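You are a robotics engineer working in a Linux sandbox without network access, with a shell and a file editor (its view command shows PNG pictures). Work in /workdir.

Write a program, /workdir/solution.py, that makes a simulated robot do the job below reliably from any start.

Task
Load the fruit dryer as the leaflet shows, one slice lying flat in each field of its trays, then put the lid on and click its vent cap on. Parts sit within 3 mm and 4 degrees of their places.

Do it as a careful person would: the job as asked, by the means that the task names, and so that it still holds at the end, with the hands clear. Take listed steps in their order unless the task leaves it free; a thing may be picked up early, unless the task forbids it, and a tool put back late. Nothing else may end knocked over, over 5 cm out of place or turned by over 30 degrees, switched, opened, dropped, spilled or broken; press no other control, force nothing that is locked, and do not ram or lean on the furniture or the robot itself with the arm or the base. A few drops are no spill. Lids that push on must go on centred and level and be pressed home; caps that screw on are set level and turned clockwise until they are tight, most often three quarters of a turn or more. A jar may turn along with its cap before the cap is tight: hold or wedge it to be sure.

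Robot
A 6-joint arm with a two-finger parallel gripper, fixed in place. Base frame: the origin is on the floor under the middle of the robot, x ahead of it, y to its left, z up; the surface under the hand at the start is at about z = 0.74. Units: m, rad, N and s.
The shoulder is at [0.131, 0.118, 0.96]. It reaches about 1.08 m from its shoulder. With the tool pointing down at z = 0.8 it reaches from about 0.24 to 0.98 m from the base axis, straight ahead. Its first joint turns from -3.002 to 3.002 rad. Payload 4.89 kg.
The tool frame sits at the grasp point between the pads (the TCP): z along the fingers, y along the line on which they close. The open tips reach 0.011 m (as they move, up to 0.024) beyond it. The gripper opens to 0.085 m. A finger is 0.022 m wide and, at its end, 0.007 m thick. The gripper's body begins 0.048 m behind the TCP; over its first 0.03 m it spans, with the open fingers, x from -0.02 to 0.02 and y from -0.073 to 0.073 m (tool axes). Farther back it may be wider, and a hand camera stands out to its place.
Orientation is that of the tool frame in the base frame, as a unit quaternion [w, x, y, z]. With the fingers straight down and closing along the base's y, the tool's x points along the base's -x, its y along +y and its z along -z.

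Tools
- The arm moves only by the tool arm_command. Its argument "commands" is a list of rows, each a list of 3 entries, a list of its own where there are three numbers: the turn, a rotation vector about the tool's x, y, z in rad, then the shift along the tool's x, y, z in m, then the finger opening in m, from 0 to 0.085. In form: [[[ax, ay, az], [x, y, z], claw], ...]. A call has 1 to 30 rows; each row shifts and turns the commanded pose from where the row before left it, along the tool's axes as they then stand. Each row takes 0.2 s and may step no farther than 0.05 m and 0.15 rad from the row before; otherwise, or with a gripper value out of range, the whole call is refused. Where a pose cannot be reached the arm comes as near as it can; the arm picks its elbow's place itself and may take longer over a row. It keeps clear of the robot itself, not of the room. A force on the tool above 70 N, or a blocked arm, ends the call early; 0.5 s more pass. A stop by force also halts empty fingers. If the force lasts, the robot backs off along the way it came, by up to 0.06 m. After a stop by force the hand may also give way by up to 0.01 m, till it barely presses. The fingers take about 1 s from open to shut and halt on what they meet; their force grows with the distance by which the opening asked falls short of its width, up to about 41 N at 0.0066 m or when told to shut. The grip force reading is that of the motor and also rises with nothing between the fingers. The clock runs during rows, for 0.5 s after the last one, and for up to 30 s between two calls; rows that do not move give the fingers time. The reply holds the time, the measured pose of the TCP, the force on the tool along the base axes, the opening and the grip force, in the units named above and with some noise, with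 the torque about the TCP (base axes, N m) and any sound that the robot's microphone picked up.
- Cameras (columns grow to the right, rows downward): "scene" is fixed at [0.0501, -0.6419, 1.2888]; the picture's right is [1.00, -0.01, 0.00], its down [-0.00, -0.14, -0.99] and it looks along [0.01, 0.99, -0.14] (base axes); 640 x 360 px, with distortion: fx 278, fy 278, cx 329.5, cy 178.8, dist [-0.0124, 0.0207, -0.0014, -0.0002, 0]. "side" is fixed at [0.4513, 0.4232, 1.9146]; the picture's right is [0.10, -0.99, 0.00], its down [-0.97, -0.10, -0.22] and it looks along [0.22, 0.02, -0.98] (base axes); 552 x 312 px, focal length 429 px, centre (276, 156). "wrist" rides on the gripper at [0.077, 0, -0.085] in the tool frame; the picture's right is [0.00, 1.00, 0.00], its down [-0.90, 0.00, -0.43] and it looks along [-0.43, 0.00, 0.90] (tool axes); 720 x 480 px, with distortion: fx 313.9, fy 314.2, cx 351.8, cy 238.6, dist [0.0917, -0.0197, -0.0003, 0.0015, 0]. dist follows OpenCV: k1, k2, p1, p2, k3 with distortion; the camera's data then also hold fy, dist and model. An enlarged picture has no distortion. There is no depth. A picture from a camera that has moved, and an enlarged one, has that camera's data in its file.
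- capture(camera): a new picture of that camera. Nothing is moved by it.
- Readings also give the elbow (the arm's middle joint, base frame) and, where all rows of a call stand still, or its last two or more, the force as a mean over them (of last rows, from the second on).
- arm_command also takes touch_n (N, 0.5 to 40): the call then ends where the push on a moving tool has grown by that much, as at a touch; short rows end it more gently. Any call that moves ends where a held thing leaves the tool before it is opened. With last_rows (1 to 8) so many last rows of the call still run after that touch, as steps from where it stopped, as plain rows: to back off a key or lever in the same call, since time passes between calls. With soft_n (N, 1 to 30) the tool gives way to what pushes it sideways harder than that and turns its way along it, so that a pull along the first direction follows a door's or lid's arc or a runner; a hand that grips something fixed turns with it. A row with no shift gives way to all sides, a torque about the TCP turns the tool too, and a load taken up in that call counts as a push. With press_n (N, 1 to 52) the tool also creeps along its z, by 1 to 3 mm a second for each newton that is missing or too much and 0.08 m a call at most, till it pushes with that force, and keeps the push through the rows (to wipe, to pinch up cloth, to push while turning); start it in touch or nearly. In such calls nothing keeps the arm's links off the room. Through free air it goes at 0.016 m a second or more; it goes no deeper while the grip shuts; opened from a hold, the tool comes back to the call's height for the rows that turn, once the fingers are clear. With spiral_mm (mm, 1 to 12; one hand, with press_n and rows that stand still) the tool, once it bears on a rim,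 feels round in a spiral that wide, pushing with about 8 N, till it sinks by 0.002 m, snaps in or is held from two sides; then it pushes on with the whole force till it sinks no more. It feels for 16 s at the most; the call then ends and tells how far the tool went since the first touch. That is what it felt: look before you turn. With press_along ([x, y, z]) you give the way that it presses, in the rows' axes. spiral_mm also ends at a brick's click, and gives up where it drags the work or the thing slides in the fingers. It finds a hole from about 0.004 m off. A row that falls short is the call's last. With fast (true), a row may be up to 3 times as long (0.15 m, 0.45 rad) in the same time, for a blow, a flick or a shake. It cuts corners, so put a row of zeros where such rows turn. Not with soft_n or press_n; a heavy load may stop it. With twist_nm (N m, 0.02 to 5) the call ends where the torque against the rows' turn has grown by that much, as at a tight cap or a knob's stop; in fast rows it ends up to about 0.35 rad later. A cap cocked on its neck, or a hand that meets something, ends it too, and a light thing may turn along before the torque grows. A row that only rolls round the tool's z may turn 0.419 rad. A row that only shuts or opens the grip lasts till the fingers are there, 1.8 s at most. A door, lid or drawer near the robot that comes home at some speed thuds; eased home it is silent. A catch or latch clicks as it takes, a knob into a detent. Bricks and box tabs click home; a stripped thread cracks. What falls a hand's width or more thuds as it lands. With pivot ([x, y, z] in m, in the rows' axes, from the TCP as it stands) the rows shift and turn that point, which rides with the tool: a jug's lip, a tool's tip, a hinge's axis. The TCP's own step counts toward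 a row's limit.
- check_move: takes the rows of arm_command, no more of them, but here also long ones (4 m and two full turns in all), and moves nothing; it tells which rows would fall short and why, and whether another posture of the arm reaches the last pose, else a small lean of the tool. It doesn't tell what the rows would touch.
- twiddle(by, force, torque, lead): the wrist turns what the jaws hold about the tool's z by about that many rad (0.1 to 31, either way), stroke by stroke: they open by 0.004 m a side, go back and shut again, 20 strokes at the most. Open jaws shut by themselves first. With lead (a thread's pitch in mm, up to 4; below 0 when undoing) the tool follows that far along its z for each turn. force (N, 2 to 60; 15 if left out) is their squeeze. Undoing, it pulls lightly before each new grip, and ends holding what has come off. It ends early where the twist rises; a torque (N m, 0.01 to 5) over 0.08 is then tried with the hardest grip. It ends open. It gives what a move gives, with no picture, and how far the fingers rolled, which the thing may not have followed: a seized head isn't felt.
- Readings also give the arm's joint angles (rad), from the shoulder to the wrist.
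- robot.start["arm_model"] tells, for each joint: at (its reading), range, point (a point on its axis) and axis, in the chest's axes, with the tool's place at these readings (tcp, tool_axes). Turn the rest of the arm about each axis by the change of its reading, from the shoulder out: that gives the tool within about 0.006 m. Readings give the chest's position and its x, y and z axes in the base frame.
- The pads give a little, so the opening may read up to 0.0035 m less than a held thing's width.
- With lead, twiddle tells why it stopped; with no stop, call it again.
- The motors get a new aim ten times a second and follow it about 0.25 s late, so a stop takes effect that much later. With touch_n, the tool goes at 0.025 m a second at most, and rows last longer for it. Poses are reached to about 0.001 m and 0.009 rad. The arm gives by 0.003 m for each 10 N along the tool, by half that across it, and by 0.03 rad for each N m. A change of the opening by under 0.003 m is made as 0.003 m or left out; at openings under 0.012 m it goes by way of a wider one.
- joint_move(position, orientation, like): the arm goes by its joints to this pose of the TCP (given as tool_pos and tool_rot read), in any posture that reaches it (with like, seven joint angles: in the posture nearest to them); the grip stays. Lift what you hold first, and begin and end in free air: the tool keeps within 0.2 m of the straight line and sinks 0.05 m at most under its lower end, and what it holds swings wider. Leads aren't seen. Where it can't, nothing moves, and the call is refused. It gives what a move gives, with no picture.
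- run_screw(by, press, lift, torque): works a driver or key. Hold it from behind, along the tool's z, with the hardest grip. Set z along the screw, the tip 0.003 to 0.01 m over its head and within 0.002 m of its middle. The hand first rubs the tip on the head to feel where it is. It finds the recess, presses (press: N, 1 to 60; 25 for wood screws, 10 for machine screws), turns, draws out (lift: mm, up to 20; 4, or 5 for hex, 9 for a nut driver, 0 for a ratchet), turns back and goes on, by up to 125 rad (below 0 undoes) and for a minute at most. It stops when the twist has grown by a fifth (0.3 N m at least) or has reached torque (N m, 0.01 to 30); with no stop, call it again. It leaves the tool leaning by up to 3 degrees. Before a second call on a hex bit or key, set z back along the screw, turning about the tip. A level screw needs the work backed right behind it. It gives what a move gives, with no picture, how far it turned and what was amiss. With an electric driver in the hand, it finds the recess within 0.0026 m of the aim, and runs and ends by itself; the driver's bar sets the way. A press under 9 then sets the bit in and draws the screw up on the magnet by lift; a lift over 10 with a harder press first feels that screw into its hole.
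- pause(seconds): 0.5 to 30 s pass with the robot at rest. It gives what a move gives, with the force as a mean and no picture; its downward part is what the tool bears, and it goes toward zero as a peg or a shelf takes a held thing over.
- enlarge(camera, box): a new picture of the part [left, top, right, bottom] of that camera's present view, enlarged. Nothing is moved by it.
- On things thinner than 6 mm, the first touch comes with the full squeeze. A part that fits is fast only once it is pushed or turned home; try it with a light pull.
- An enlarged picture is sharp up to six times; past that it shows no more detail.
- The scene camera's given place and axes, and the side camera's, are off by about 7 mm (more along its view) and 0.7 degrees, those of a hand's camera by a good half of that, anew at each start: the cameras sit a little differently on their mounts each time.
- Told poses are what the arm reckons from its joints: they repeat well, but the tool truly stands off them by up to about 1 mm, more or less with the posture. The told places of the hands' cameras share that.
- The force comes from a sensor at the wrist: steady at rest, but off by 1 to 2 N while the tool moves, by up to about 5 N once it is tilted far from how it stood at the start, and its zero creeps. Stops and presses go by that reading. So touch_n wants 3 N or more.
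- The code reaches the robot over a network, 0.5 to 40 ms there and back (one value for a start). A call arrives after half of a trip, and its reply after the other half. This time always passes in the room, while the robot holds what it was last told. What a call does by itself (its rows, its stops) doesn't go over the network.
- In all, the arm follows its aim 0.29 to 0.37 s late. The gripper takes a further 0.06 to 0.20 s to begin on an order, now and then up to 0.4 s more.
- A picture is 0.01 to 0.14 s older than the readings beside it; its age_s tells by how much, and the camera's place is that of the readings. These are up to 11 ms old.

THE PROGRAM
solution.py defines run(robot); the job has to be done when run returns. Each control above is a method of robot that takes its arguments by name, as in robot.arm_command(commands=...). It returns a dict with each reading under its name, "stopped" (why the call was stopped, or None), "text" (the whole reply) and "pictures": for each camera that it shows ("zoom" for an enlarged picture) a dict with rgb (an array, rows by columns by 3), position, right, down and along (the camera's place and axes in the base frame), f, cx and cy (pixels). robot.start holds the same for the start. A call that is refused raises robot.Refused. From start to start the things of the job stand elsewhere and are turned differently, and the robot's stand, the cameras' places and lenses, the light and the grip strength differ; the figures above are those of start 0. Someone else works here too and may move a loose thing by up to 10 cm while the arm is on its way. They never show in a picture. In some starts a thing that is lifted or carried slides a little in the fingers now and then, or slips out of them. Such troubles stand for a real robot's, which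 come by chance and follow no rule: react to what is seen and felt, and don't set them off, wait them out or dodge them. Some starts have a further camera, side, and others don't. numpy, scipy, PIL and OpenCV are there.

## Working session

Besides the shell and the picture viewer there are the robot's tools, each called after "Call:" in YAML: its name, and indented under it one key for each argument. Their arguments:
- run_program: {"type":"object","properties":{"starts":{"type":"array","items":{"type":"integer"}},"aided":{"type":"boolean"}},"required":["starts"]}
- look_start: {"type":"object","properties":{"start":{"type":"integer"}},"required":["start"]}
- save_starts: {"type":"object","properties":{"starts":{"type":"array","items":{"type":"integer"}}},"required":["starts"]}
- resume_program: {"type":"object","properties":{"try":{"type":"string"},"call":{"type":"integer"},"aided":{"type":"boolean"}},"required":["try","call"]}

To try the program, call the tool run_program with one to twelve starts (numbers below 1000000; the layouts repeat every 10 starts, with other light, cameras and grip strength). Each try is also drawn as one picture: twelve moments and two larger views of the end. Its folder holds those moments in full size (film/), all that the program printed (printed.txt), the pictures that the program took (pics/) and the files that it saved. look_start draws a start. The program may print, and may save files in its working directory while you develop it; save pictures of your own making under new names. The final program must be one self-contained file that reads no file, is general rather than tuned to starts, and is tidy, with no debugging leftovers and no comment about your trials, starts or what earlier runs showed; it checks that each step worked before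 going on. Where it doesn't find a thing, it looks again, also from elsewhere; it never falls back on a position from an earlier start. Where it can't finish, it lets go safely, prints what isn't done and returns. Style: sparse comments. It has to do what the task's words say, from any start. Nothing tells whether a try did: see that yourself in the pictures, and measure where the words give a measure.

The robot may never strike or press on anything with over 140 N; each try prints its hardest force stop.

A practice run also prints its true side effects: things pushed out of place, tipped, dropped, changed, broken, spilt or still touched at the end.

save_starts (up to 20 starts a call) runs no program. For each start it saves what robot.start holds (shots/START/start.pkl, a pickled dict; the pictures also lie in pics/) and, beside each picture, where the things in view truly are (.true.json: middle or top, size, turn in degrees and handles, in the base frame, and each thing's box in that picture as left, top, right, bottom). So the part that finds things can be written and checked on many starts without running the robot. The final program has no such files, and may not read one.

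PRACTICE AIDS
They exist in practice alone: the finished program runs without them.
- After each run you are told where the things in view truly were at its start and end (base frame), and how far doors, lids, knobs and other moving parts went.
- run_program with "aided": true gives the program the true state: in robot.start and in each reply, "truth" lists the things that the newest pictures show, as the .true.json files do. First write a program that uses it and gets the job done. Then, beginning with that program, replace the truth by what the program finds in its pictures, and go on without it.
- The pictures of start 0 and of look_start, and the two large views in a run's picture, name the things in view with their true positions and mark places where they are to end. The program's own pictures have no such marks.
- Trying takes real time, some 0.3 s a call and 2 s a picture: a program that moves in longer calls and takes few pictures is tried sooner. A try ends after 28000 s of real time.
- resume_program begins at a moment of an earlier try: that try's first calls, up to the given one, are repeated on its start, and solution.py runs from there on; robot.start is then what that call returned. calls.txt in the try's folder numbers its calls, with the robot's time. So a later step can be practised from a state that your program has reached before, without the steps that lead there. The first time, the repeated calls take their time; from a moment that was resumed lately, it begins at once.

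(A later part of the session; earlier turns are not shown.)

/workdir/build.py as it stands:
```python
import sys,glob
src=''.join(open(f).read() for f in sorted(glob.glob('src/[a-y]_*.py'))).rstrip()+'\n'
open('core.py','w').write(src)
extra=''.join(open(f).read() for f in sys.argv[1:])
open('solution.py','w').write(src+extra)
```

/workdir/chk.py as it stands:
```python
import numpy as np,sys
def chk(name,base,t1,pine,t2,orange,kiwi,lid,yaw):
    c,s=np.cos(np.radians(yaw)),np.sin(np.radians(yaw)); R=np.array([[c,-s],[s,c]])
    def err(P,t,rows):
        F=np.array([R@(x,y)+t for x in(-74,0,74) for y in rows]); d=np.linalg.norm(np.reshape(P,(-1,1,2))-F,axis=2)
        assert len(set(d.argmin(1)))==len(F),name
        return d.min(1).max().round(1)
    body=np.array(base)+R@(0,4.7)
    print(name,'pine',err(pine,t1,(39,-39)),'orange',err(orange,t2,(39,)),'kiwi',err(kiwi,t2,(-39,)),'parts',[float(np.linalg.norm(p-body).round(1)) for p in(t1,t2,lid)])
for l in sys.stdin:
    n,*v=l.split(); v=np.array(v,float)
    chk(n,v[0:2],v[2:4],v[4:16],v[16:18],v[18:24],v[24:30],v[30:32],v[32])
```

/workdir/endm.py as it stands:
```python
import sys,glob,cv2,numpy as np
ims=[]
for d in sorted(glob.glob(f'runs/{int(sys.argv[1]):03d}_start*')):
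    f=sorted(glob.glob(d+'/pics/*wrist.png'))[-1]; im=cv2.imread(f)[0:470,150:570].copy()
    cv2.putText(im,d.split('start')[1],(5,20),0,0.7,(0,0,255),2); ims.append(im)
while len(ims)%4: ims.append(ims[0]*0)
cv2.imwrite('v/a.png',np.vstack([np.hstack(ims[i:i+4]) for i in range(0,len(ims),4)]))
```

Call:
run_program:
  starts: [222360,333471,444582,555693,666704,777815,888926,999037,120148,231259,342369,453476]

```text
start 222360: the program ran to its end; ended at 685 s after 364 calls; force stops 0; side effects: none; picture: runs/050_start222360/film.png
truly, at the start (base frame, m): fruit dryer base middle [0.765, 0.45, 0.771], turned -95.0 degrees; drying tray middle [0.564, 0.706, 0.756], turned -89.0 degrees; pineapple ring middle [0.793, 0.259, 0.757], turned -91.0 degrees; pineapple ring middle [0.708, 0.176, 0.757], turned -24.0 degrees; pineapple ring middle [0.54, 0.093, 0.757], turned 43.0 degrees; pineapple ring middle [0.792, 0.091, 0.757], turned 110.0 degrees; pineapple ring middle [0.625, 0.26, 0.757], turned 177.0 degrees; pineapple ring middle [0.54, 0.177, 0.757], turned -116.0 degrees; drying tray middle [0.764, 0.715, 0.756], turned -89.0 degrees; orange slice middle [0.708, 0.092, 0.757], turned -91.0 degrees; orange slice middle [0.541, 0.261, 0.757], turned -24.0 degrees; orange slice middle [0.792, 0.175, 0.757], turned 43.0 degrees; kiwi slice middle [0.709, 0.26, 0.757], turned 110.0 degrees; kiwi slice middle [0.624, 0.092, 0.757], turned 177.0 degrees; kiwi slice middle [0.624, 0.176, 0.757], turned -116.0 degrees; dryer lid middle [0.568, 0.44, 0.758], turned -90.0 degrees
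truly, at the end (base frame, m): fruit dryer base middle [0.765, 0.45, 0.771], turned -95.0 degrees; drying tray middle [0.77, 0.45, 0.814], turned -95.0 degrees; pineapple ring middle [0.803, 0.372, 0.812], turned -95.0 degrees; pineapple ring middle [0.731, 0.454, 0.812], turned -28.0 degrees; pineapple ring middle [0.815, 0.52, 0.812], turned 39.0 degrees; pineapple ring middle [0.724, 0.38, 0.812], turned -168.0 degrees; pineapple ring middle [0.809, 0.446, 0.812], turned 173.0 degrees; pineapple ring middle [0.738, 0.527, 0.812], turned -119.0 degrees; drying tray middle [0.771, 0.45, 0.842], turned -95.0 degrees; orange slice middle [0.809, 0.447, 0.84], turned -94.0 degrees; orange slice middle [0.816, 0.521, 0.84], turned -28.0 degrees; orange slice middle [0.804, 0.373, 0.84], turned 39.0 degrees; kiwi slice middle [0.726, 0.38, 0.84], turned 106.0 degrees; kiwi slice middle [0.74, 0.527, 0.84], turned 174.0 degrees; kiwi slice middle [0.732, 0.454, 0.84], turned -119.0 degrees; dryer lid middle [0.771, 0.45, 0.872], turned -95.0 degrees
Looking again: the tray does not lie in the fingers as it should
The dryer is loaded and closed; its cap clicked.

start 333471: the program ran to its end; ended at 654 s after 355 calls; force stops 0; side effects: none; picture: runs/050_start333471/film.png
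truly, at the start (base frame, m): fruit dryer base middle [0.769, 0.439, 0.771], turned -89.0 degrees; drying tray middle [0.554, 0.72, 0.756], turned -89.0 degrees; pineapple ring middle [0.762, 0.258, 0.757], turned -89.0 degrees; pineapple ring middle [0.68, 0.171, 0.757], turned -22.0 degrees; pineapple ring middle [0.515, 0.083, 0.757], turned 45.0 degrees; pineapple ring middle [0.767, 0.09, 0.757], turned 112.0 degrees; pineapple ring middle [0.594, 0.253, 0.757], turned 179.0 degrees; pineapple ring middle [0.512, 0.167, 0.757], turned -114.0 degrees; drying tray middle [0.775, 0.705, 0.756], turned -99.0 degrees; orange slice middle [0.683, 0.088, 0.757], turned -89.0 degrees; orange slice middle [0.51, 0.251, 0.757], turned -22.0 degrees; orange slice middle [0.764, 0.174, 0.757], turned 45.0 degrees; kiwi slice middle [0.678, 0.255, 0.757], turned 112.0 degrees; kiwi slice middle [0.599, 0.085, 0.757], turned 179.0 degrees; kiwi slice middle [0.596, 0.169, 0.757], turned -114.0 degrees; dryer lid middle [0.568, 0.44, 0.758], turned -90.0 degrees
truly, at the end (base frame, m): fruit dryer base middle [0.769, 0.439, 0.771], turned -89.0 degrees; drying tray middle [0.773, 0.44, 0.814], turned -89.0 degrees; pineapple ring middle [0.735, 0.364, 0.812], turned -107.0 degrees; pineapple ring middle [0.733, 0.439, 0.812], turned -26.0 degrees; pineapple ring middle [0.809, 0.515, 0.812], turned 42.0 degrees; pineapple ring middle [0.813, 0.367, 0.812], turned 109.0 degrees; pineapple ring middle [0.812, 0.44, 0.812], turned 176.0 degrees; pineapple ring middle [0.733, 0.512, 0.812], turned -118.0 degrees; drying tray middle [0.772, 0.44, 0.842], turned -89.0 degrees; orange slice middle [0.811, 0.441, 0.84], turned -92.0 degrees; orange slice middle [0.81, 0.516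, 0.84], turned -26.0 degrees; orange slice middle [0.814, 0.367, 0.84], turned 41.0 degrees; kiwi slice middle [0.736, 0.365, 0.84], turned 137.0 degrees; kiwi slice middle [0.731, 0.513, 0.84], turned 175.0 degrees; kiwi slice middle [0.734, 0.44, 0.84], turned -117.0 degrees; dryer lid middle [0.772, 0.44, 0.872], turned -89.0 degrees
Looking again: the tray does not lie in the fingers as it should
The dryer is loaded and closed; its cap clicked.

start 444582: the program ran to its end; ended at 673 s after 352 calls; force stops 0; side effects: none; picture: runs/050_start444582/film.png
truly, at the start (base frame, m): fruit dryer base middle [0.765, 0.456, 0.771], turned -89.0 degrees; drying tray middle [0.565, 0.708, 0.756], turned -95.0 degrees; pineapple ring middle [0.797, 0.253, 0.757], turned -87.0 degrees; pineapple ring middle [0.718, 0.164, 0.757], turned -20.0 degrees; pineapple ring middle [0.556, 0.071, 0.757], turned 47.0 degrees; pineapple ring middle [0.807, 0.086, 0.757], turned 114.0 degrees; pineapple ring middle [0.629, 0.243, 0.757], turned -179.0 degrees; pineapple ring middle [0.55, 0.154, 0.757], turned -112.0 degrees; drying tray middle [0.782, 0.719, 0.756], turned -87.0 degrees; orange slice middle [0.723, 0.081, 0.757], turned -87.0 degrees; orange slice middle [0.545, 0.238, 0.757], turned -20.0 degrees; orange slice middle [0.802, 0.169, 0.757], turned 47.0 degrees; kiwi slice middle [0.713, 0.248, 0.757], turned 114.0 degrees; kiwi slice middle [0.639, 0.076, 0.757], turned -179.0 degrees; kiwi slice middle [0.634, 0.159, 0.757], turned -112.0 degrees; dryer lid middle [0.568, 0.44, 0.758], turned -90.0 degrees
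truly, at the end (base frame, m): fruit dryer base middle [0.765, 0.456, 0.771], turned -89.0 degrees; drying tray middle [0.77, 0.457, 0.814], turned -89.0 degrees; pineapple ring middle [0.811, 0.384, 0.812], turned -87.0 degrees; pineapple ring middle [0.731, 0.456, 0.812], turned -20.0 degrees; pineapple ring middle [0.807, 0.532, 0.812], turned 48.0 degrees; pineapple ring middle [0.732, 0.382, 0.812], turned 115.0 degrees; pineapple ring middle [0.808, 0.457, 0.812], turned -179.0 degrees; pineapple ring middle [0.731, 0.53, 0.812], turned -112.0 degrees; drying tray middle [0.771, 0.458, 0.842], turned -89.0 degrees; orange slice middle [0.809, 0.459, 0.84], turned -86.0 degrees; orange slice middle [0.808, 0.532, 0.84], turned -19.0 degrees; orange slice middle [0.811, 0.384, 0.84], turned 47.0 degrees; kiwi slice middle [0.733, 0.383, 0.84], turned 115.0 degrees; kiwi slice middle [0.73, 0.53, 0.84], turned -178.0 degrees; kiwi slice middle [0.731, 0.456, 0.84], turned -111.0 degrees; dryer lid middle [0.771, 0.458, 0.872], turned -89.0 degrees
The dryer is loaded and closed; its cap clicked.

start 555693: the program ran to its end; ended at 650 s after 358 calls; force stops 0; side effects: none; picture: runs/050_start555693/film.png
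truly, at the start (base frame, m): fruit dryer base middle [0.76, 0.44, 0.771], turned -90.0 degrees; drying tray middle [0.584, 0.721, 0.756], turned -91.0 degrees; pineapple ring middle [0.76, 0.258, 0.757], turned -90.0 degrees; pineapple ring middle [0.676, 0.174, 0.757], turned -23.0 degrees; pineapple ring middle [0.508, 0.091, 0.757], turned 44.0 degrees; pineapple ring middle [0.76, 0.09, 0.757], turned 111.0 degrees; pineapple ring middle [0.592, 0.258, 0.757], turned 178.0 degrees; pineapple ring middle [0.508, 0.175, 0.757], turned -115.0 degrees; drying tray middle [0.778, 0.713, 0.756], turned -84.0 degrees; orange slice middle [0.676, 0.09, 0.757], turned -90.0 degrees; orange slice middle [0.508, 0.259, 0.757], turned -23.0 degrees; orange slice middle [0.76, 0.174, 0.757], turned 44.0 degrees; kiwi slice middle [0.676, 0.258, 0.757], turned 111.0 degrees; kiwi slice middle [0.592, 0.09, 0.757], turned 178.0 degrees; kiwi slice middle [0.592, 0.174, 0.757], turned -115.0 degrees; dryer lid middle [0.57, 0.441, 0.758], turned -89.0 degrees
truly, at the end (base frame, m): fruit dryer base middle [0.76, 0.44, 0.771], turned -90.0 degrees; drying tray middle [0.765, 0.441, 0.814], turned -90.0 degrees; pineapple ring middle [0.726, 0.367, 0.812], turned -104.0 degrees; pineapple ring middle [0.726, 0.44, 0.812], turned -23.0 degrees; pineapple ring middle [0.804, 0.515, 0.812], turned 44.0 degrees; pineapple ring middle [0.805, 0.367, 0.812], turned 111.0 degrees; pineapple ring middle [0.805, 0.441, 0.812], turned 178.0 degrees; pineapple ring middle [0.726, 0.515, 0.812], turned -115.0 degrees; drying tray middle [0.765, 0.441, 0.842], turned -90.0 degrees; orange slice middle [0.803, 0.441, 0.84], turned -90.0 degrees; orange slice middle [0.804, 0.515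, 0.84], turned -23.0 degrees; orange slice middle [0.804, 0.367, 0.84], turned 44.0 degrees; kiwi slice middle [0.726, 0.367, 0.84], turned 106.0 degrees; kiwi slice middle [0.726, 0.515, 0.84], turned 178.0 degrees; kiwi slice middle [0.727, 0.44, 0.84], turned -115.0 degrees; dryer lid middle [0.765, 0.441, 0.872], turned -90.0 degrees
Looking again: the kiwi is not where it was
The dryer is loaded and closed; its cap clicked.

start 666704: the program ran to its end; ended at 646 s after 347 calls; force stops 0; side effects: none; picture: runs/050_start666704/film.png
truly, at the start (base frame, m): fruit dryer base middle [0.767, 0.432, 0.771], turned -86.0 degrees; drying tray middle [0.565, 0.715, 0.756], turned -91.0 degrees; pineapple ring middle [0.799, 0.244, 0.757], turned -90.0 degrees; pineapple ring middle [0.714, 0.161, 0.757], turned -23.0 degrees; pineapple ring middle [0.545, 0.078, 0.757], turned 44.0 degrees; pineapple ring middle [0.797, 0.076, 0.757], turned 111.0 degrees; pineapple ring middle [0.631, 0.246, 0.757], turned 178.0 degrees; pineapple ring middle [0.546, 0.162, 0.757], turned -115.0 degrees; drying tray middle [0.768, 0.691, 0.756], turned -92.0 degrees; orange slice middle [0.713, 0.077, 0.757], turned -90.0 degrees; orange slice middle [0.547, 0.246, 0.757], turned -23.0 degrees; orange slice middle [0.798, 0.16, 0.757], turned 44.0 degrees; kiwi slice middle [0.715, 0.245, 0.757], turned 111.0 degrees; kiwi slice middle [0.629, 0.078, 0.757], turned 178.0 degrees; kiwi slice middle [0.63, 0.162, 0.757], turned -115.0 degrees; dryer lid middle [0.568, 0.444, 0.758], turned -91.0 degrees
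truly, at the end (base frame, m): fruit dryer base middle [0.767, 0.432, 0.771], turned -86.0 degrees; drying tray middle [0.772, 0.432, 0.814], turned -86.0 degrees; pineapple ring middle [0.739, 0.355, 0.812], turned -94.0 degrees; pineapple ring middle [0.732, 0.429, 0.812], turned -27.0 degrees; pineapple ring middle [0.728, 0.503, 0.812], turned 64.0 degrees; pineapple ring middle [0.817, 0.361, 0.812], turned 107.0 degrees; pineapple ring middle [0.811, 0.434, 0.812], turned 174.0 degrees; pineapple ring middle [0.805, 0.509, 0.812], turned -134.0 degrees; drying tray middle [0.772, 0.432, 0.842], turned -86.0 degrees; orange slice middle [0.811, 0.436, 0.84], turned -95.0 degrees; orange slice middle [0.806, 0.509, 0.84], turned -28.0 degrees; orange slice middle [0.816, 0.361, 0.84], turned 39.0 degrees; kiwi slice middle [0.739, 0.356, 0.84], turned 121.0 degrees; kiwi slice middle [0.729, 0.503, 0.84], turned 173.0 degrees; kiwi slice middle [0.733, 0.429, 0.84], turned -119.0 degrees; dryer lid middle [0.773, 0.432, 0.872], turned -86.0 degrees
Looking again: the pineapple is not where it was
The dryer is loaded and closed; its cap clicked.

start 777815: the program ran to its end; ended at 660 s after 353 calls; force stops 0; side effects: none; picture: runs/050_start777815/film.png
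truly, at the start (base frame, m): fruit dryer base middle [0.768, 0.424, 0.771], turned -89.0 degrees; drying tray middle [0.571, 0.699, 0.756], turned -91.0 degrees; pineapple ring middle [0.791, 0.242, 0.757], turned -90.0 degrees; pineapple ring middle [0.707, 0.157, 0.757], turned -23.0 degrees; pineapple ring middle [0.539, 0.073, 0.757], turned 44.0 degrees; pineapple ring middle [0.791, 0.074, 0.757], turned 111.0 degrees; pineapple ring middle [0.623, 0.241, 0.757], turned 178.0 degrees; pineapple ring middle [0.539, 0.157, 0.757], turned -115.0 degrees; drying tray middle [0.769, 0.707, 0.756], turned -92.0 degrees; orange slice middle [0.707, 0.073, 0.757], turned -90.0 degrees; orange slice middle [0.539, 0.241, 0.757], turned -23.0 degrees; orange slice middle [0.791, 0.158, 0.757], turned 44.0 degrees; kiwi slice middle [0.707, 0.241, 0.757], turned 111.0 degrees; kiwi slice middle [0.623, 0.073, 0.757], turned 178.0 degrees; kiwi slice middle [0.623, 0.157, 0.757], turned -115.0 degrees; dryer lid middle [0.574, 0.436, 0.758], turned -86.0 degrees
truly, at the end (base frame, m): fruit dryer base middle [0.768, 0.424, 0.771], turned -89.0 degrees; drying tray middle [0.773, 0.425, 0.814], turned -89.0 degrees; pineapple ring middle [0.815, 0.351, 0.812], turned -104.0 degrees; pineapple ring middle [0.735, 0.424, 0.812], turned -23.0 degrees; pineapple ring middle [0.811, 0.5, 0.812], turned 44.0 degrees; pineapple ring middle [0.737, 0.35, 0.812], turned 112.0 degrees; pineapple ring middle [0.812, 0.426, 0.812], turned 179.0 degrees; pineapple ring middle [0.733, 0.497, 0.812], turned -115.0 degrees; drying tray middle [0.774, 0.426, 0.842], turned -89.0 degrees; orange slice middle [0.813, 0.426, 0.84], turned -90.0 degrees; orange slice middle [0.812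, 0.501, 0.84], turned -23.0 degrees; orange slice middle [0.815, 0.351, 0.84], turned 44.0 degrees; kiwi slice middle [0.736, 0.35, 0.84], turned -148.0 degrees; kiwi slice middle [0.733, 0.498, 0.84], turned 178.0 degrees; kiwi slice middle [0.735, 0.425, 0.84], turned -115.0 degrees; dryer lid middle [0.774, 0.426, 0.872], turned -89.0 degrees
The dryer is loaded and closed; its cap clicked.

start 888926: the program ran to its end; ended at 701 s after 370 calls; force stops 0; side effects: none; picture: runs/050_start888926/film.png
truly, at the start (base frame, m): fruit dryer base middle [0.775, 0.456, 0.771], turned -89.0 degrees; drying tray middle [0.566, 0.722, 0.756], turned -89.0 degrees; pineapple ring middle [0.815, 0.261, 0.757], turned -91.0 degrees; pineapple ring middle [0.731, 0.178, 0.757], turned -24.0 degrees; pineapple ring middle [0.562, 0.095, 0.757], turned 43.0 degrees; pineapple ring middle [0.814, 0.093, 0.757], turned 110.0 degrees; pineapple ring middle [0.647, 0.263, 0.757], turned 177.0 degrees; pineapple ring middle [0.563, 0.179, 0.757], turned -116.0 degrees; drying tray middle [0.774, 0.714, 0.756], turned -89.0 degrees; orange slice middle [0.73, 0.094, 0.757], turned -91.0 degrees; orange slice middle [0.563, 0.263, 0.757], turned -24.0 degrees; orange slice middle [0.815, 0.177, 0.757], turned 43.0 degrees; kiwi slice middle [0.731, 0.262, 0.757], turned 110.0 degrees; kiwi slice middle [0.646, 0.095, 0.757], turned 177.0 degrees; kiwi slice middle [0.647, 0.179, 0.757], turned -116.0 degrees; dryer lid middle [0.579, 0.448, 0.758], turned -93.0 degrees
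truly, at the end (base frame, m): fruit dryer base middle [0.775, 0.456, 0.771], turned -89.0 degrees; drying tray middle [0.78, 0.456, 0.814], turned -89.0 degrees; pineapple ring middle [0.821, 0.383, 0.812], turned -94.0 degrees; pineapple ring middle [0.742, 0.456, 0.812], turned -28.0 degrees; pineapple ring middle [0.817, 0.531, 0.812], turned 43.0 degrees; pineapple ring middle [0.744, 0.382, 0.812], turned 107.0 degrees; pineapple ring middle [0.819, 0.456, 0.812], turned 117.0 degrees; pineapple ring middle [0.739, 0.53, 0.812], turned -116.0 degrees; drying tray middle [0.78, 0.456, 0.842], turned -88.0 degrees; orange slice middle [0.819, 0.458, 0.84], turned -94.0 degrees; orange slice middle [0.818, 0.532, 0.84], turned -28.0 degrees; orange slice middle [0.821, 0.383, 0.84], turned 39.0 degrees; kiwi slice middle [0.743, 0.382, 0.84], turned 107.0 degrees; kiwi slice middle [0.739, 0.529, 0.84], turned 173.0 degrees; kiwi slice middle [0.741, 0.455, 0.84], turned -120.0 degrees; dryer lid middle [0.779, 0.456, 0.872], turned -89.0 degrees
Looking again: the pineapple is not where it was
The dryer is loaded and closed; its cap clicked.

start 999037: the program ran to its end; ended at 679 s after 371 calls; force stops 0; side effects: none; picture: runs/050_start999037/film.png
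truly, at the start (base frame, m): fruit dryer base middle [0.763, 0.455, 0.771], turned -92.0 degrees; drying tray middle [0.558, 0.717, 0.756], turned -93.0 degrees; pineapple ring middle [0.762, 0.255, 0.757], turned -87.0 degrees; pineapple ring middle [0.683, 0.167, 0.757], turned -20.0 degrees; pineapple ring middle [0.52, 0.073, 0.757], turned 47.0 degrees; pineapple ring middle [0.772, 0.088, 0.757], turned 114.0 degrees; pineapple ring middle [0.594, 0.246, 0.757], turned -179.0 degrees; pineapple ring middle [0.515, 0.157, 0.757], turned -112.0 degrees; drying tray middle [0.775, 0.72, 0.756], turned -89.0 degrees; orange slice middle [0.688, 0.083, 0.757], turned -87.0 degrees; orange slice middle [0.511, 0.241, 0.757], turned -20.0 degrees; orange slice middle [0.767, 0.172, 0.757], turned 47.0 degrees; kiwi slice middle [0.678, 0.251, 0.757], turned 114.0 degrees; kiwi slice middle [0.604, 0.078, 0.757], turned -179.0 degrees; kiwi slice middle [0.599, 0.162, 0.757], turned -112.0 degrees; dryer lid middle [0.566, 0.454, 0.758], turned -91.0 degrees
truly, at the end (base frame, m): fruit dryer base middle [0.763, 0.455, 0.771], turned -92.0 degrees; drying tray middle [0.768, 0.454, 0.814], turned -92.0 degrees; pineapple ring middle [0.803, 0.379, 0.812], turned -91.0 degrees; pineapple ring middle [0.728, 0.456, 0.812], turned -24.0 degrees; pineapple ring middle [0.809, 0.526, 0.812], turned 48.0 degrees; pineapple ring middle [0.725, 0.382, 0.812], turned 111.0 degrees; pineapple ring middle [0.806, 0.454, 0.812], turned 177.0 degrees; pineapple ring middle [0.732, 0.531, 0.812], turned -101.0 degrees; drying tray middle [0.767, 0.455, 0.842], turned -92.0 degrees; orange slice middle [0.807, 0.454, 0.84], turned -91.0 degrees; orange slice middle [0.809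, 0.528, 0.84], turned -24.0 degrees; orange slice middle [0.804, 0.379, 0.84], turned 44.0 degrees; kiwi slice middle [0.726, 0.383, 0.84], turned 110.0 degrees; kiwi slice middle [0.731, 0.531, 0.84], turned 177.0 degrees; kiwi slice middle [0.729, 0.456, 0.84], turned -116.0 degrees; dryer lid middle [0.767, 0.455, 0.872], turned -92.0 degrees
Looking again: the pineapple is not where it was
The dryer is loaded and closed; its cap clicked.

start 120148: the program ran to its end; ended at 654 s after 342 calls; force stops 0; side effects: none; picture: runs/050_start120148/film.png
truly, at the start (base frame, m): fruit dryer base middle [0.761, 0.43, 0.771], turned -89.0 degrees; drying tray middle [0.576, 0.713, 0.756], turned -89.0 degrees; pineapple ring middle [0.761, 0.25, 0.757], turned -87.0 degrees; pineapple ring middle [0.681, 0.162, 0.757], turned -20.0 degrees; pineapple ring middle [0.517, 0.071, 0.757], turned 47.0 degrees; pineapple ring middle [0.769, 0.082, 0.757], turned 114.0 degrees; pineapple ring middle [0.593, 0.242, 0.757], turned -179.0 degrees; pineapple ring middle [0.513, 0.155, 0.757], turned -112.0 degrees; drying tray middle [0.777, 0.7, 0.756], turned -83.0 degrees; orange slice middle [0.685, 0.078, 0.757], turned -87.0 degrees; orange slice middle [0.509, 0.239, 0.757], turned -20.0 degrees; orange slice middle [0.765, 0.166, 0.757], turned 47.0 degrees; kiwi slice middle [0.677, 0.246, 0.757], turned 114.0 degrees; kiwi slice middle [0.601, 0.075, 0.757], turned -179.0 degrees; kiwi slice middle [0.597, 0.159, 0.757], turned -112.0 degrees; dryer lid middle [0.56, 0.45, 0.758], turned -89.0 degrees
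truly, at the end (base frame, m): fruit dryer base middle [0.761, 0.43, 0.771], turned -89.0 degrees; drying tray middle [0.765, 0.43, 0.814], turned -89.0 degrees; pineapple ring middle [0.727, 0.356, 0.812], turned -102.0 degrees; pineapple ring middle [0.726, 0.43, 0.812], turned -21.0 degrees; pineapple ring middle [0.802, 0.506, 0.812], turned 47.0 degrees; pineapple ring middle [0.805, 0.357, 0.812], turned 114.0 degrees; pineapple ring middle [0.804, 0.432, 0.812], turned -180.0 degrees; pineapple ring middle [0.725, 0.504, 0.812], turned -113.0 degrees; drying tray middle [0.765, 0.43, 0.842], turned -89.0 degrees; orange slice middle [0.804, 0.431, 0.84], turned -87.0 degrees; orange slice middle [0.802, 0.506, 0.84], turned -20.0 degrees; orange slice middle [0.806, 0.357, 0.84], turned 47.0 degrees; kiwi slice middle [0.729, 0.355, 0.84], turned 127.0 degrees; kiwi slice middle [0.725, 0.503, 0.84], turned -179.0 degrees; kiwi slice middle [0.726, 0.43, 0.84], turned -112.0 degrees; dryer lid middle [0.765, 0.43, 0.872], turned -89.0 degrees
The dryer is loaded and closed; its cap clicked.

start 231259: the program ran to its end; ended at 774 s after 420 calls; force stops 0; side effects: none; picture: runs/050_start231259/film.png
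truly, at the start (base frame, m): fruit dryer base middle [0.763, 0.455, 0.771], turned -90.0 degrees; drying tray middle [0.555, 0.718, 0.756], turned -92.0 degrees; pineapple ring middle [0.777, 0.241, 0.757], turned -93.0 degrees; pineapple ring middle [0.689, 0.161, 0.757], turned -26.0 degrees; pineapple ring middle [0.517, 0.086, 0.757], turned 41.0 degrees; pineapple ring middle [0.768, 0.073, 0.757], turned 108.0 degrees; pineapple ring middle [0.609, 0.249, 0.757], turned 175.0 degrees; pineapple ring middle [0.521, 0.17, 0.757], turned -118.0 degrees; drying tray middle [0.767, 0.71, 0.756], turned -90.0 degrees; orange slice middle [0.684, 0.077, 0.757], turned -93.0 degrees; orange slice middle [0.525, 0.254, 0.757], turned -26.0 degrees; orange slice middle [0.773, 0.157, 0.757], turned 41.0 degrees; kiwi slice middle [0.693, 0.245, 0.757], turned 108.0 degrees; kiwi slice middle [0.6, 0.081, 0.757], turned 175.0 degrees; kiwi slice middle [0.605, 0.165, 0.757], turned -118.0 degrees; dryer lid middle [0.565, 0.439, 0.758], turned -97.0 degrees
truly, at the end (base frame, m): fruit dryer base middle [0.763, 0.455, 0.771], turned -90.0 degrees; drying tray middle [0.768, 0.455, 0.814], turned -90.0 degrees; pineapple ring middle [0.808, 0.38, 0.812], turned -96.0 degrees; pineapple ring middle [0.73, 0.455, 0.812], turned -31.0 degrees; pineapple ring middle [0.807, 0.528, 0.812], turned 35.0 degrees; pineapple ring middle [0.73, 0.381, 0.812], turned 104.0 degrees; pineapple ring middle [0.807, 0.454, 0.812], turned 172.0 degrees; pineapple ring middle [0.73, 0.528, 0.812], turned -122.0 degrees; drying tray middle [0.768, 0.455, 0.842], turned -90.0 degrees; orange slice middle [0.808, 0.455, 0.84], turned -81.0 degrees; orange slice middle [0.808, 0.53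, 0.84], turned -13.0 degrees; orange slice middle [0.808, 0.382, 0.84], turned 54.0 degrees; kiwi slice middle [0.729, 0.38, 0.84], turned 122.0 degrees; kiwi slice middle [0.729, 0.529, 0.84], turned 171.0 degrees; kiwi slice middle [0.73, 0.455, 0.84], turned -105.0 degrees; dryer lid middle [0.769, 0.455, 0.872], turned -90.0 degrees
Looking again: the pineapple does not lie in the fingers as it should
Looking again: the orange is not where it was
The dryer is loaded and closed; its cap clicked.

start 342369: the program ran to its end; ended at 738 s after 394 calls; force stops 0; side effects: none; picture: runs/050_start342369/film.png
truly, at the start (base frame, m): fruit dryer base middle [0.763, 0.455, 0.771], turned -90.0 degrees; drying tray middle [0.555, 0.718, 0.756], turned -92.0 degrees; pineapple ring middle [0.777, 0.241, 0.757], turned -93.0 degrees; pineapple ring middle [0.689, 0.161, 0.757], turned -26.0 degrees; pineapple ring middle [0.517, 0.086, 0.757], turned 41.0 degrees; pineapple ring middle [0.768, 0.073, 0.757], turned 108.0 degrees; pineapple ring middle [0.609, 0.249, 0.757], turned 175.0 degrees; pineapple ring middle [0.521, 0.17, 0.757], turned -118.0 degrees; drying tray middle [0.767, 0.71, 0.756], turned -90.0 degrees; orange slice middle [0.684, 0.077, 0.757], turned -93.0 degrees; orange slice middle [0.525, 0.254, 0.757], turned -26.0 degrees; orange slice middle [0.773, 0.157, 0.757], turned 41.0 degrees; kiwi slice middle [0.693, 0.245, 0.757], turned 108.0 degrees; kiwi slice middle [0.6, 0.082, 0.757], turned 175.0 degrees; kiwi slice middle [0.605, 0.166, 0.757], turned -118.0 degrees; dryer lid middle [0.565, 0.44, 0.758], turned -97.0 degrees
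truly, at the end (base frame, m): fruit dryer base middle [0.763, 0.455, 0.771], turned -90.0 degrees; drying tray middle [0.767, 0.456, 0.814], turned -90.0 degrees; pineapple ring middle [0.806, 0.382, 0.812], turned -96.0 degrees; pineapple ring middle [0.728, 0.456, 0.812], turned -31.0 degrees; pineapple ring middle [0.806, 0.53, 0.812], turned 37.0 degrees; pineapple ring middle [0.728, 0.382, 0.812], turned 104.0 degrees; pineapple ring middle [0.806, 0.457, 0.812], turned 171.0 degrees; pineapple ring middle [0.728, 0.53, 0.812], turned -122.0 degrees; drying tray middle [0.768, 0.456, 0.842], turned -90.0 degrees; orange slice middle [0.807, 0.457, 0.84], turned -97.0 degrees; orange slice middle [0.806, 0.531, 0.84], turned -30.0 degrees; orange slice middle [0.806, 0.382, 0.84], turned 37.0 degrees; kiwi slice middle [0.729, 0.383, 0.84], turned 103.0 degrees; kiwi slice middle [0.728, 0.53, 0.84], turned 171.0 degrees; kiwi slice middle [0.729, 0.457, 0.84], turned -122.0 degrees; dryer lid middle [0.768, 0.456, 0.872], turned -90.0 degrees
Looking again: the fingers met something above the tray
The dryer is loaded and closed; its cap clicked.

start 453476: the program ran to its end; ended at 725 s after 381 calls; force stops 0; side effects: none; picture: runs/050_start453476/film.png
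truly, at the start (base frame, m): fruit dryer base middle [0.775, 0.456, 0.771], turned -89.0 degrees; drying tray middle [0.566, 0.722, 0.756], turned -89.0 degrees; pineapple ring middle [0.815, 0.261, 0.757], turned -91.0 degrees; pineapple ring middle [0.731, 0.178, 0.757], turned -24.0 degrees; pineapple ring middle [0.562, 0.095, 0.757], turned 43.0 degrees; pineapple ring middle [0.814, 0.093, 0.757], turned 110.0 degrees; pineapple ring middle [0.647, 0.263, 0.757], turned 177.0 degrees; pineapple ring middle [0.563, 0.179, 0.757], turned -116.0 degrees; drying tray middle [0.774, 0.714, 0.756], turned -89.0 degrees; orange slice middle [0.73, 0.094, 0.757], turned -91.0 degrees; orange slice middle [0.563, 0.263, 0.757], turned -24.0 degrees; orange slice middle [0.815, 0.177, 0.757], turned 43.0 degrees; kiwi slice middle [0.731, 0.262, 0.757], turned 110.0 degrees; kiwi slice middle [0.646, 0.095, 0.757], turned 177.0 degrees; kiwi slice middle [0.647, 0.179, 0.757], turned -116.0 degrees; dryer lid middle [0.579, 0.448, 0.758], turned -93.0 degrees
truly, at the end (base frame, m): fruit dryer base middle [0.775, 0.456, 0.771], turned -89.0 degrees; drying tray middle [0.779, 0.456, 0.814], turned -89.0 degrees; pineapple ring middle [0.82, 0.383, 0.812], turned -94.0 degrees; pineapple ring middle [0.74, 0.455, 0.812], turned -28.0 degrees; pineapple ring middle [0.817, 0.531, 0.812], turned 39.0 degrees; pineapple ring middle [0.742, 0.382, 0.812], turned 107.0 degrees; pineapple ring middle [0.818, 0.457, 0.812], turned 174.0 degrees; pineapple ring middle [0.739, 0.529, 0.812], turned -120.0 degrees; drying tray middle [0.779, 0.456, 0.842], turned -89.0 degrees; orange slice middle [0.816, 0.457, 0.84], turned -95.0 degrees; orange slice middle [0.816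, 0.531, 0.84], turned -28.0 degrees; orange slice middle [0.819, 0.384, 0.84], turned 39.0 degrees; kiwi slice middle [0.741, 0.381, 0.84], turned 106.0 degrees; kiwi slice middle [0.739, 0.53, 0.84], turned 170.0 degrees; kiwi slice middle [0.74, 0.456, 0.84], turned -120.0 degrees; dryer lid middle [0.778, 0.456, 0.872], turned -89.0 degrees
Looking again: the tray does not lie in the fingers as it should
The dryer is loaded and closed; its cap clicked.
```

```bash
cd /workdir; cp solution.py keep_clean2.py; rm -rf src_v3; cp -r src src_v3
python chk.py <<'E'
222360 765 450 770 450 803 372 731 454 815 520 724 380 809 446 738 527 771 450 809 447 816 521 804 373 726 380 740 527 732 454 771 450 -95
333471 769 439 773 440 735 364 733 439 809 515 813 367 812 440 733 512 772 440 811 441 810 516 814 367 736 365 731 513 734 440 772 440 -89
444582 765 456 770 457 811 384 731 456 807 532 732 382 808 457 731 530 771 458 809 459 808 532 811 384 733 383 730 530 731 456 771 458 -89
555693 760 440 765 441 726 367 726 440 804 515 805 367 805 441 726 515 765 441 803 441 804 515 804 367 726 367 726 515 727 440 765 441 -90
666704 767 432 772 432 739 355 732 429 728 503 817 361 811 434 805 509 772 432 811 436 806 509 816 361 739 356 729 503 733 429 773 432 -86
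777815 768 424 773 425 815 351 735 424 811 500 737 350 812 426 733 497 774 426 813 426 812 501 815 351 736 350 733 498 735 425 774 426 -89
888926 775 456 780 456 821 383 742 456 817 531 744 382 819 456 739 530 780 456 819 458 818 532 821 383 743 382 739 529 741 455 779 456 -89
999037 763 455 768 454 803 379 728 456 809 526 725 382 806 454 732 531 767 455 807 454 809 528 804 379 726 383 731 531 729 456 767 455 -92
120148 761 430 765 430 727 356 726 430 802 506 805 357 804 432 725 504 765 430 804 431 802 506 806 357 729 355 725 503 726 430 765 430 -89
231259 763 455 768 455 808 380 730 455 807 528 730 381 807 454 730 528 768 455 808 455 808 530 808 382 729 380 729 529 730 455 769 455 -90
342369 763 455 767 456 806 382 728 456 806 530 728 382 806 457 728 530 768 456 807 457 806 531 806 382 729 383 728 530 729 457 768 456 -90
453476 775 456 779 456 820 383 740 455 817 531 742 382 818 457 739 529 779 456 816 457 816 531 819 384 741 381 739 530 740 456 778 456 -89
E
python endm.py 50; for d in runs/050_*; do echo $d $(grep -c -i 'thud' $d/calls.txt) $(grep -c -i 'snap' $d/calls.txt) $(grep -c -i 'left the tool' $d/calls.txt); done; head -5 runs/050_start222360/calls.txt | cut -c1-300
```

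```text
222360 pine 1.1 orange 0.9 kiwi 1.4 parts [0.5, 1.4, 1.4]
333471 pine 1.7 orange 1.7 kiwi 1.7 parts [1.2, 1.9, 1.9]
444582 pine 1.3 orange 1.0 kiwi 1.7 parts [1.0, 2.3, 2.3]
555693 pine 1.0 orange 1.0 kiwi 1.4 parts [1.0, 1.0, 1.0]
666704 pine 1.1 orange 1.3 kiwi 1.1 parts [0.5, 0.5, 1.4]
777815 pine 1.8 orange 1.8 kiwi 1.5 parts [1.0, 2.3, 2.3]
888926 pine 1.8 orange 1.4 kiwi 1.0 parts [0.3, 0.3, 0.7]
999037 pine 1.7 orange 1.1 kiwi 1.0 parts [0.9, 0.7, 0.7]
120148 pine 1.5 orange 1.5 kiwi 1.7 parts [0.7, 0.7, 0.7]
231259 pine 1.4 orange 1.4 kiwi 1.0 parts [0.3, 0.3, 1.3]
342369 pine 1.0 orange 1.4 kiwi 1.0 parts [1.2, 1.0, 1.0]
453476 pine 1.0 orange 2.0 kiwi 0.7 parts [0.7, 0.7, 1.7]
runs/050_start120148 0 0 0
runs/050_start222360 0 0 0
runs/050_start231259 0 0 0
runs/050_start333471 0 0 0
runs/050_start342369 0 0 0
runs/050_start444582 0 0 0
runs/050_start453476 0 0 0
runs/050_start555693 0 0 0
runs/050_start666704 0 0 0
runs/050_start777815 0 0 0
runs/050_start888926 0 0 0
runs/050_start999037 0 0 0
1 2.5 s arm_command
2 2.6 s capture
3 5.2 s arm_command
4 5.2 s capture
5 8.2 s arm_command
```

View /workdir/v/a.png

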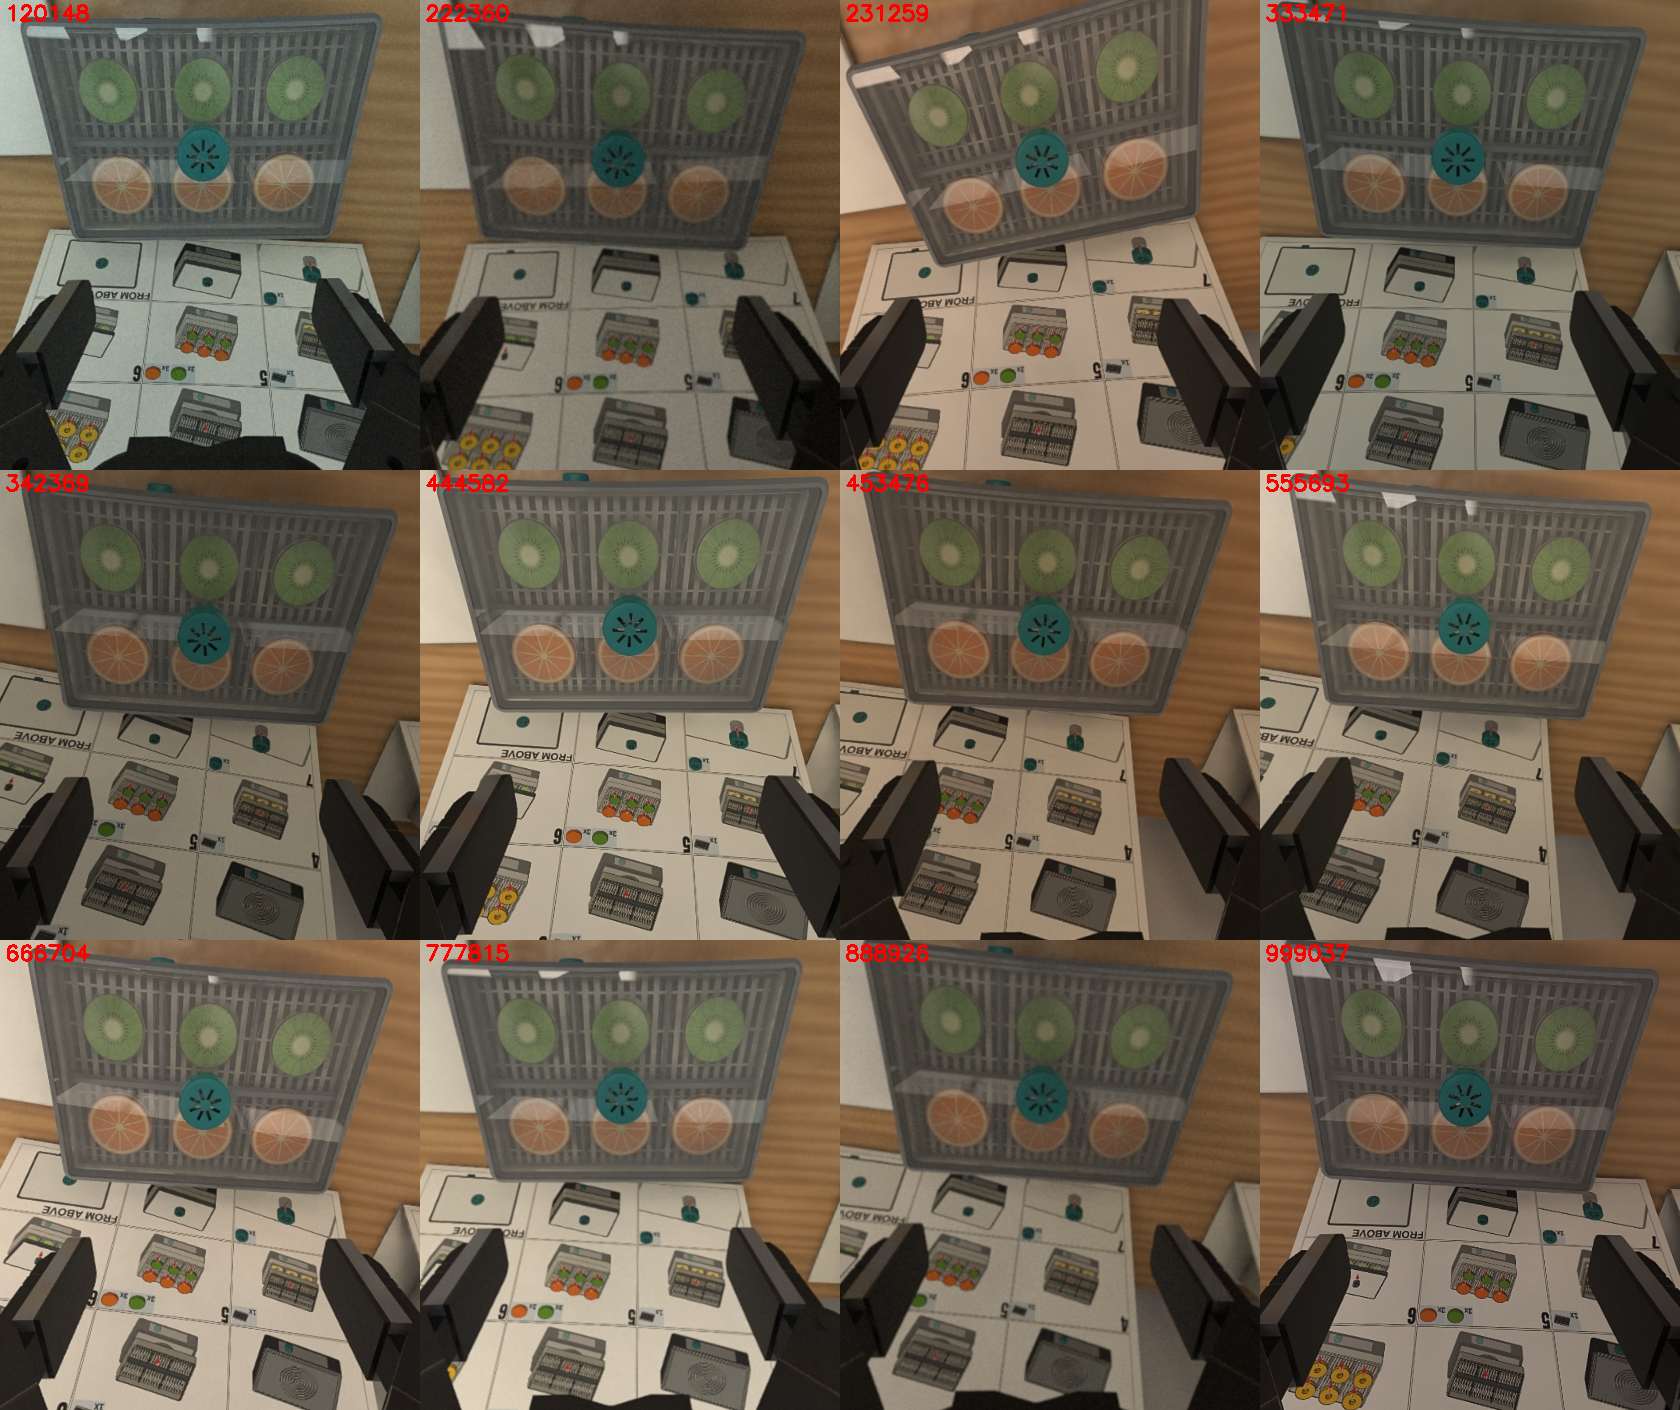

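```bash
cd /workdir; cat pm.py; ls runs/050_start222360/pics | head -5; ls runs/050_start222360/pics | wc -l; for s in 222360 333471 453476 342369 231259; do echo $s; grep -v -E 'arm_command$|capture$|pause$' runs/050_start$s/calls.txt | head -3; cat runs/050_start$s/printed.txt; done
```

```text
import sys,glob,cv2,numpy as np
run,a,b=sys.argv[1],int(sys.argv[2]),int(sys.argv[3]); w=int(sys.argv[4]) if len(sys.argv)>4 else 300
d=glob.glob(f'runs/{int(run.split("/")[0]):03d}_start{run.split("/")[1]}')[0]
fs=sorted(glob.glob(d+'/pics/*wrist.png')); print(len(fs)); ims=[]
for i,f in list(enumerate(fs))[a:b]:
    im=cv2.resize(cv2.imread(f),(w,w*2//3),interpolation=cv2.INTER_AREA); cv2.putText(im,str(i),(3,16),0,0.6,(0,0,255),2); ims.append(im)
n=1500//w
while len(ims)%n: ims.append(ims[0]*0)
cv2.imwrite('v/a.png',np.vstack([np.hstack(ims[i:i+n]) for i in range(0,len(ims),n)]))
000_scene.json
000_scene.png
000_side.json
000_side.png
000_wrist.json
190
222360
Looking again: the tray does not lie in the fingers as it should
The dryer is loaded and closed; its cap clicked.
333471
Looking again: the tray does not lie in the fingers as it should
The dryer is loaded and closed; its cap clicked.
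453476
Looking again: the tray does not lie in the fingers as it should
The dryer is loaded and closed; its cap clicked.
342369
Looking again: the fingers met something above the tray
The dryer is loaded and closed; its cap clicked.
231259
Looking again: the pineapple does not lie in the fingers as it should
Looking again: the orange is not where it was
The dryer is loaded and closed; its cap clicked.
```

```bash
cd /workdir; python - <<'E'
import glob,cv2,numpy as np
rows=[]
for s in (222360,333471,453476,342369):
    fs=sorted(glob.glob(f'runs/050_start{s}/pics/*wrist.png')); print(s,len(fs))
    ims=[]
    for i in range(14,24):
        im=cv2.resize(cv2.imread(fs[i]),(300,200),interpolation=cv2.INTER_AREA); cv2.putText(im,f'{s} {i}',(3,16),0,0.6,(0,0,255),2); ims.append(im)
    rows+= [np.hstack(ims[:5]),np.hstack(ims[5:])]
cv2.imwrite('v/a.png',np.vstack(rows))
E
```

```text
222360 93
333471 93
453476 97
342369 95
```

View /workdir/v/a.png

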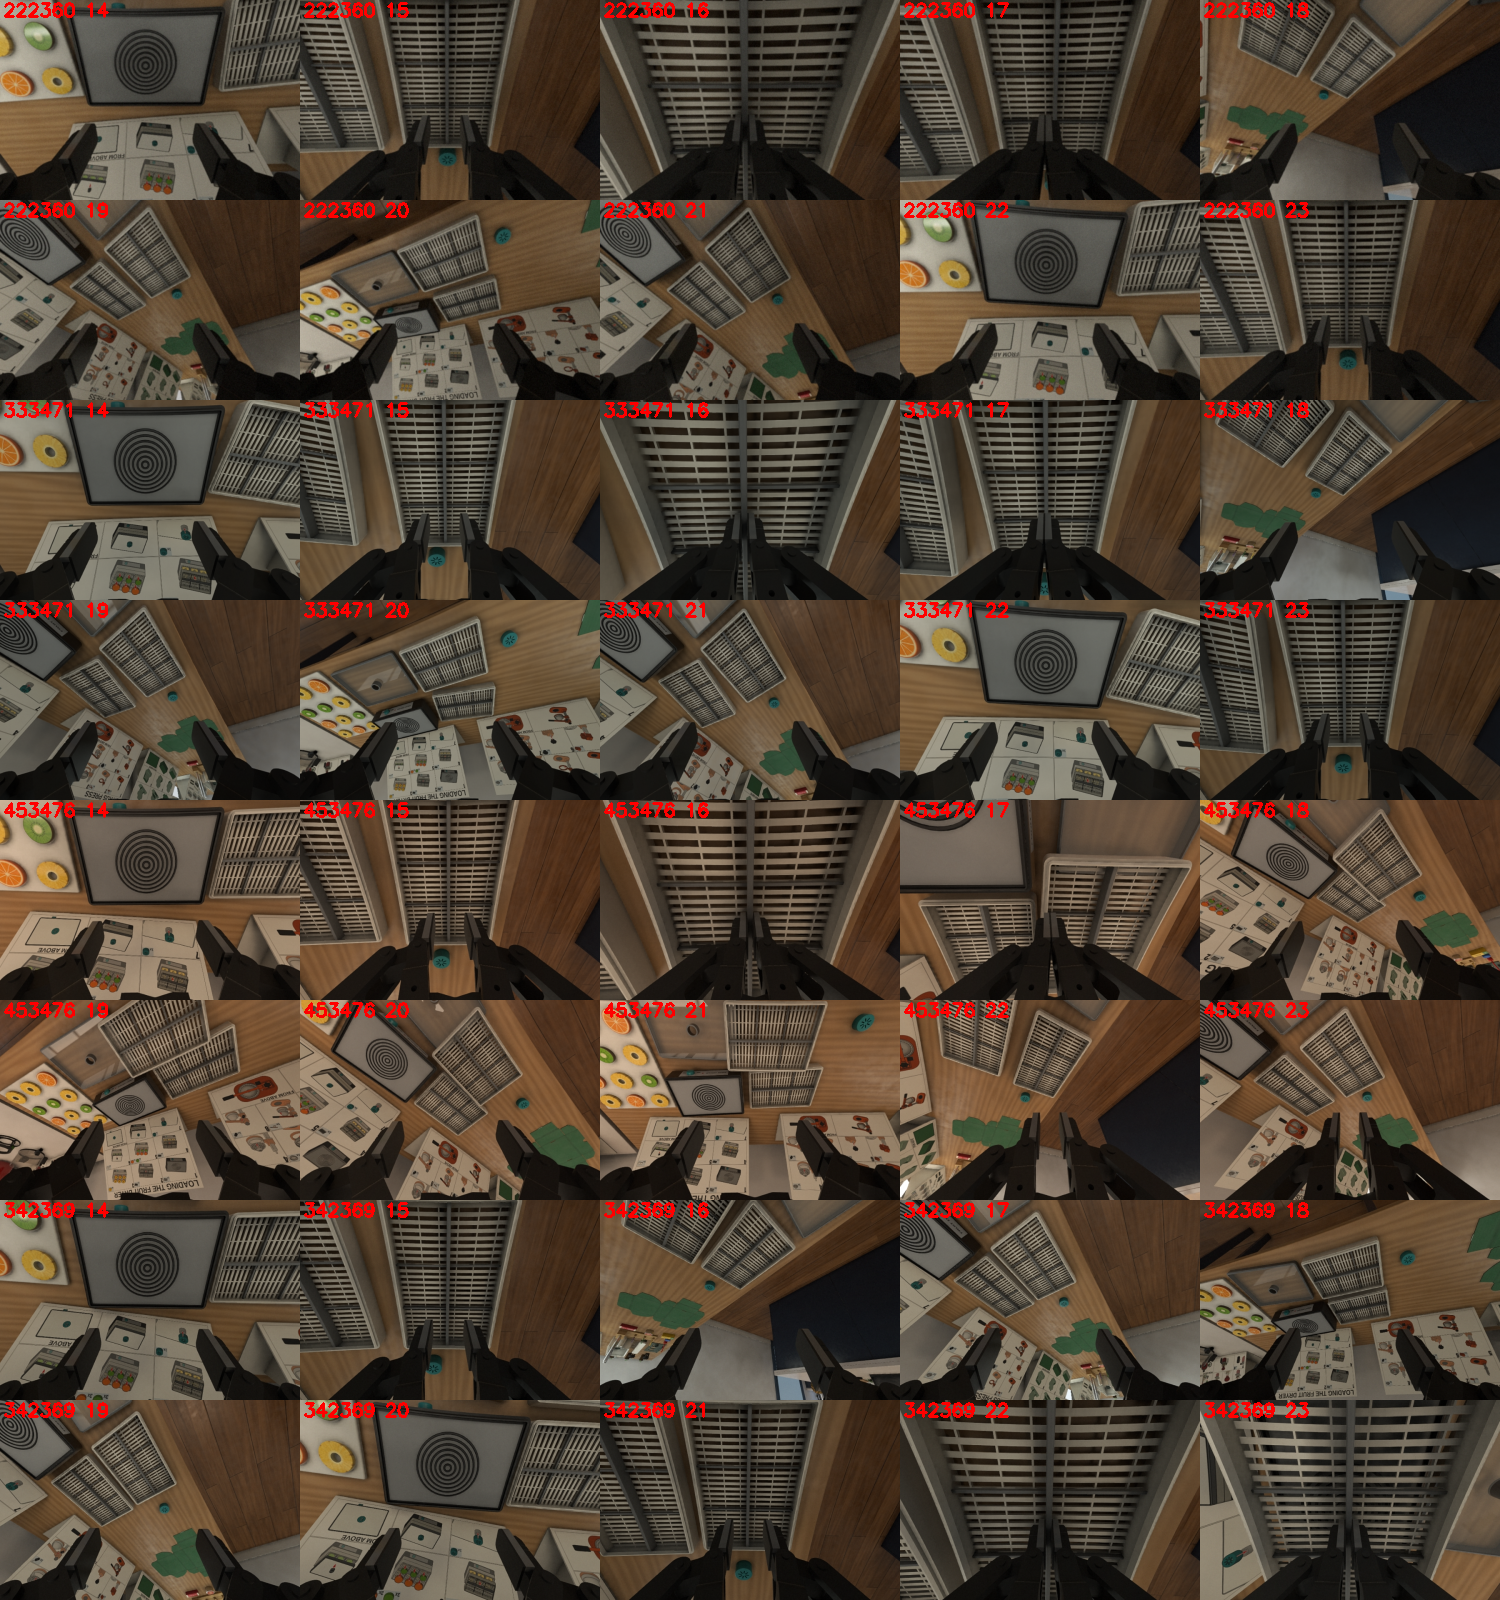

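```bash
cd /workdir; python pm.py 50/231259 14 54; python build.py dbg.py x_drop.py; cmp core.py keep_clean2.py && echo core-same
```

```text
107
core-same
```

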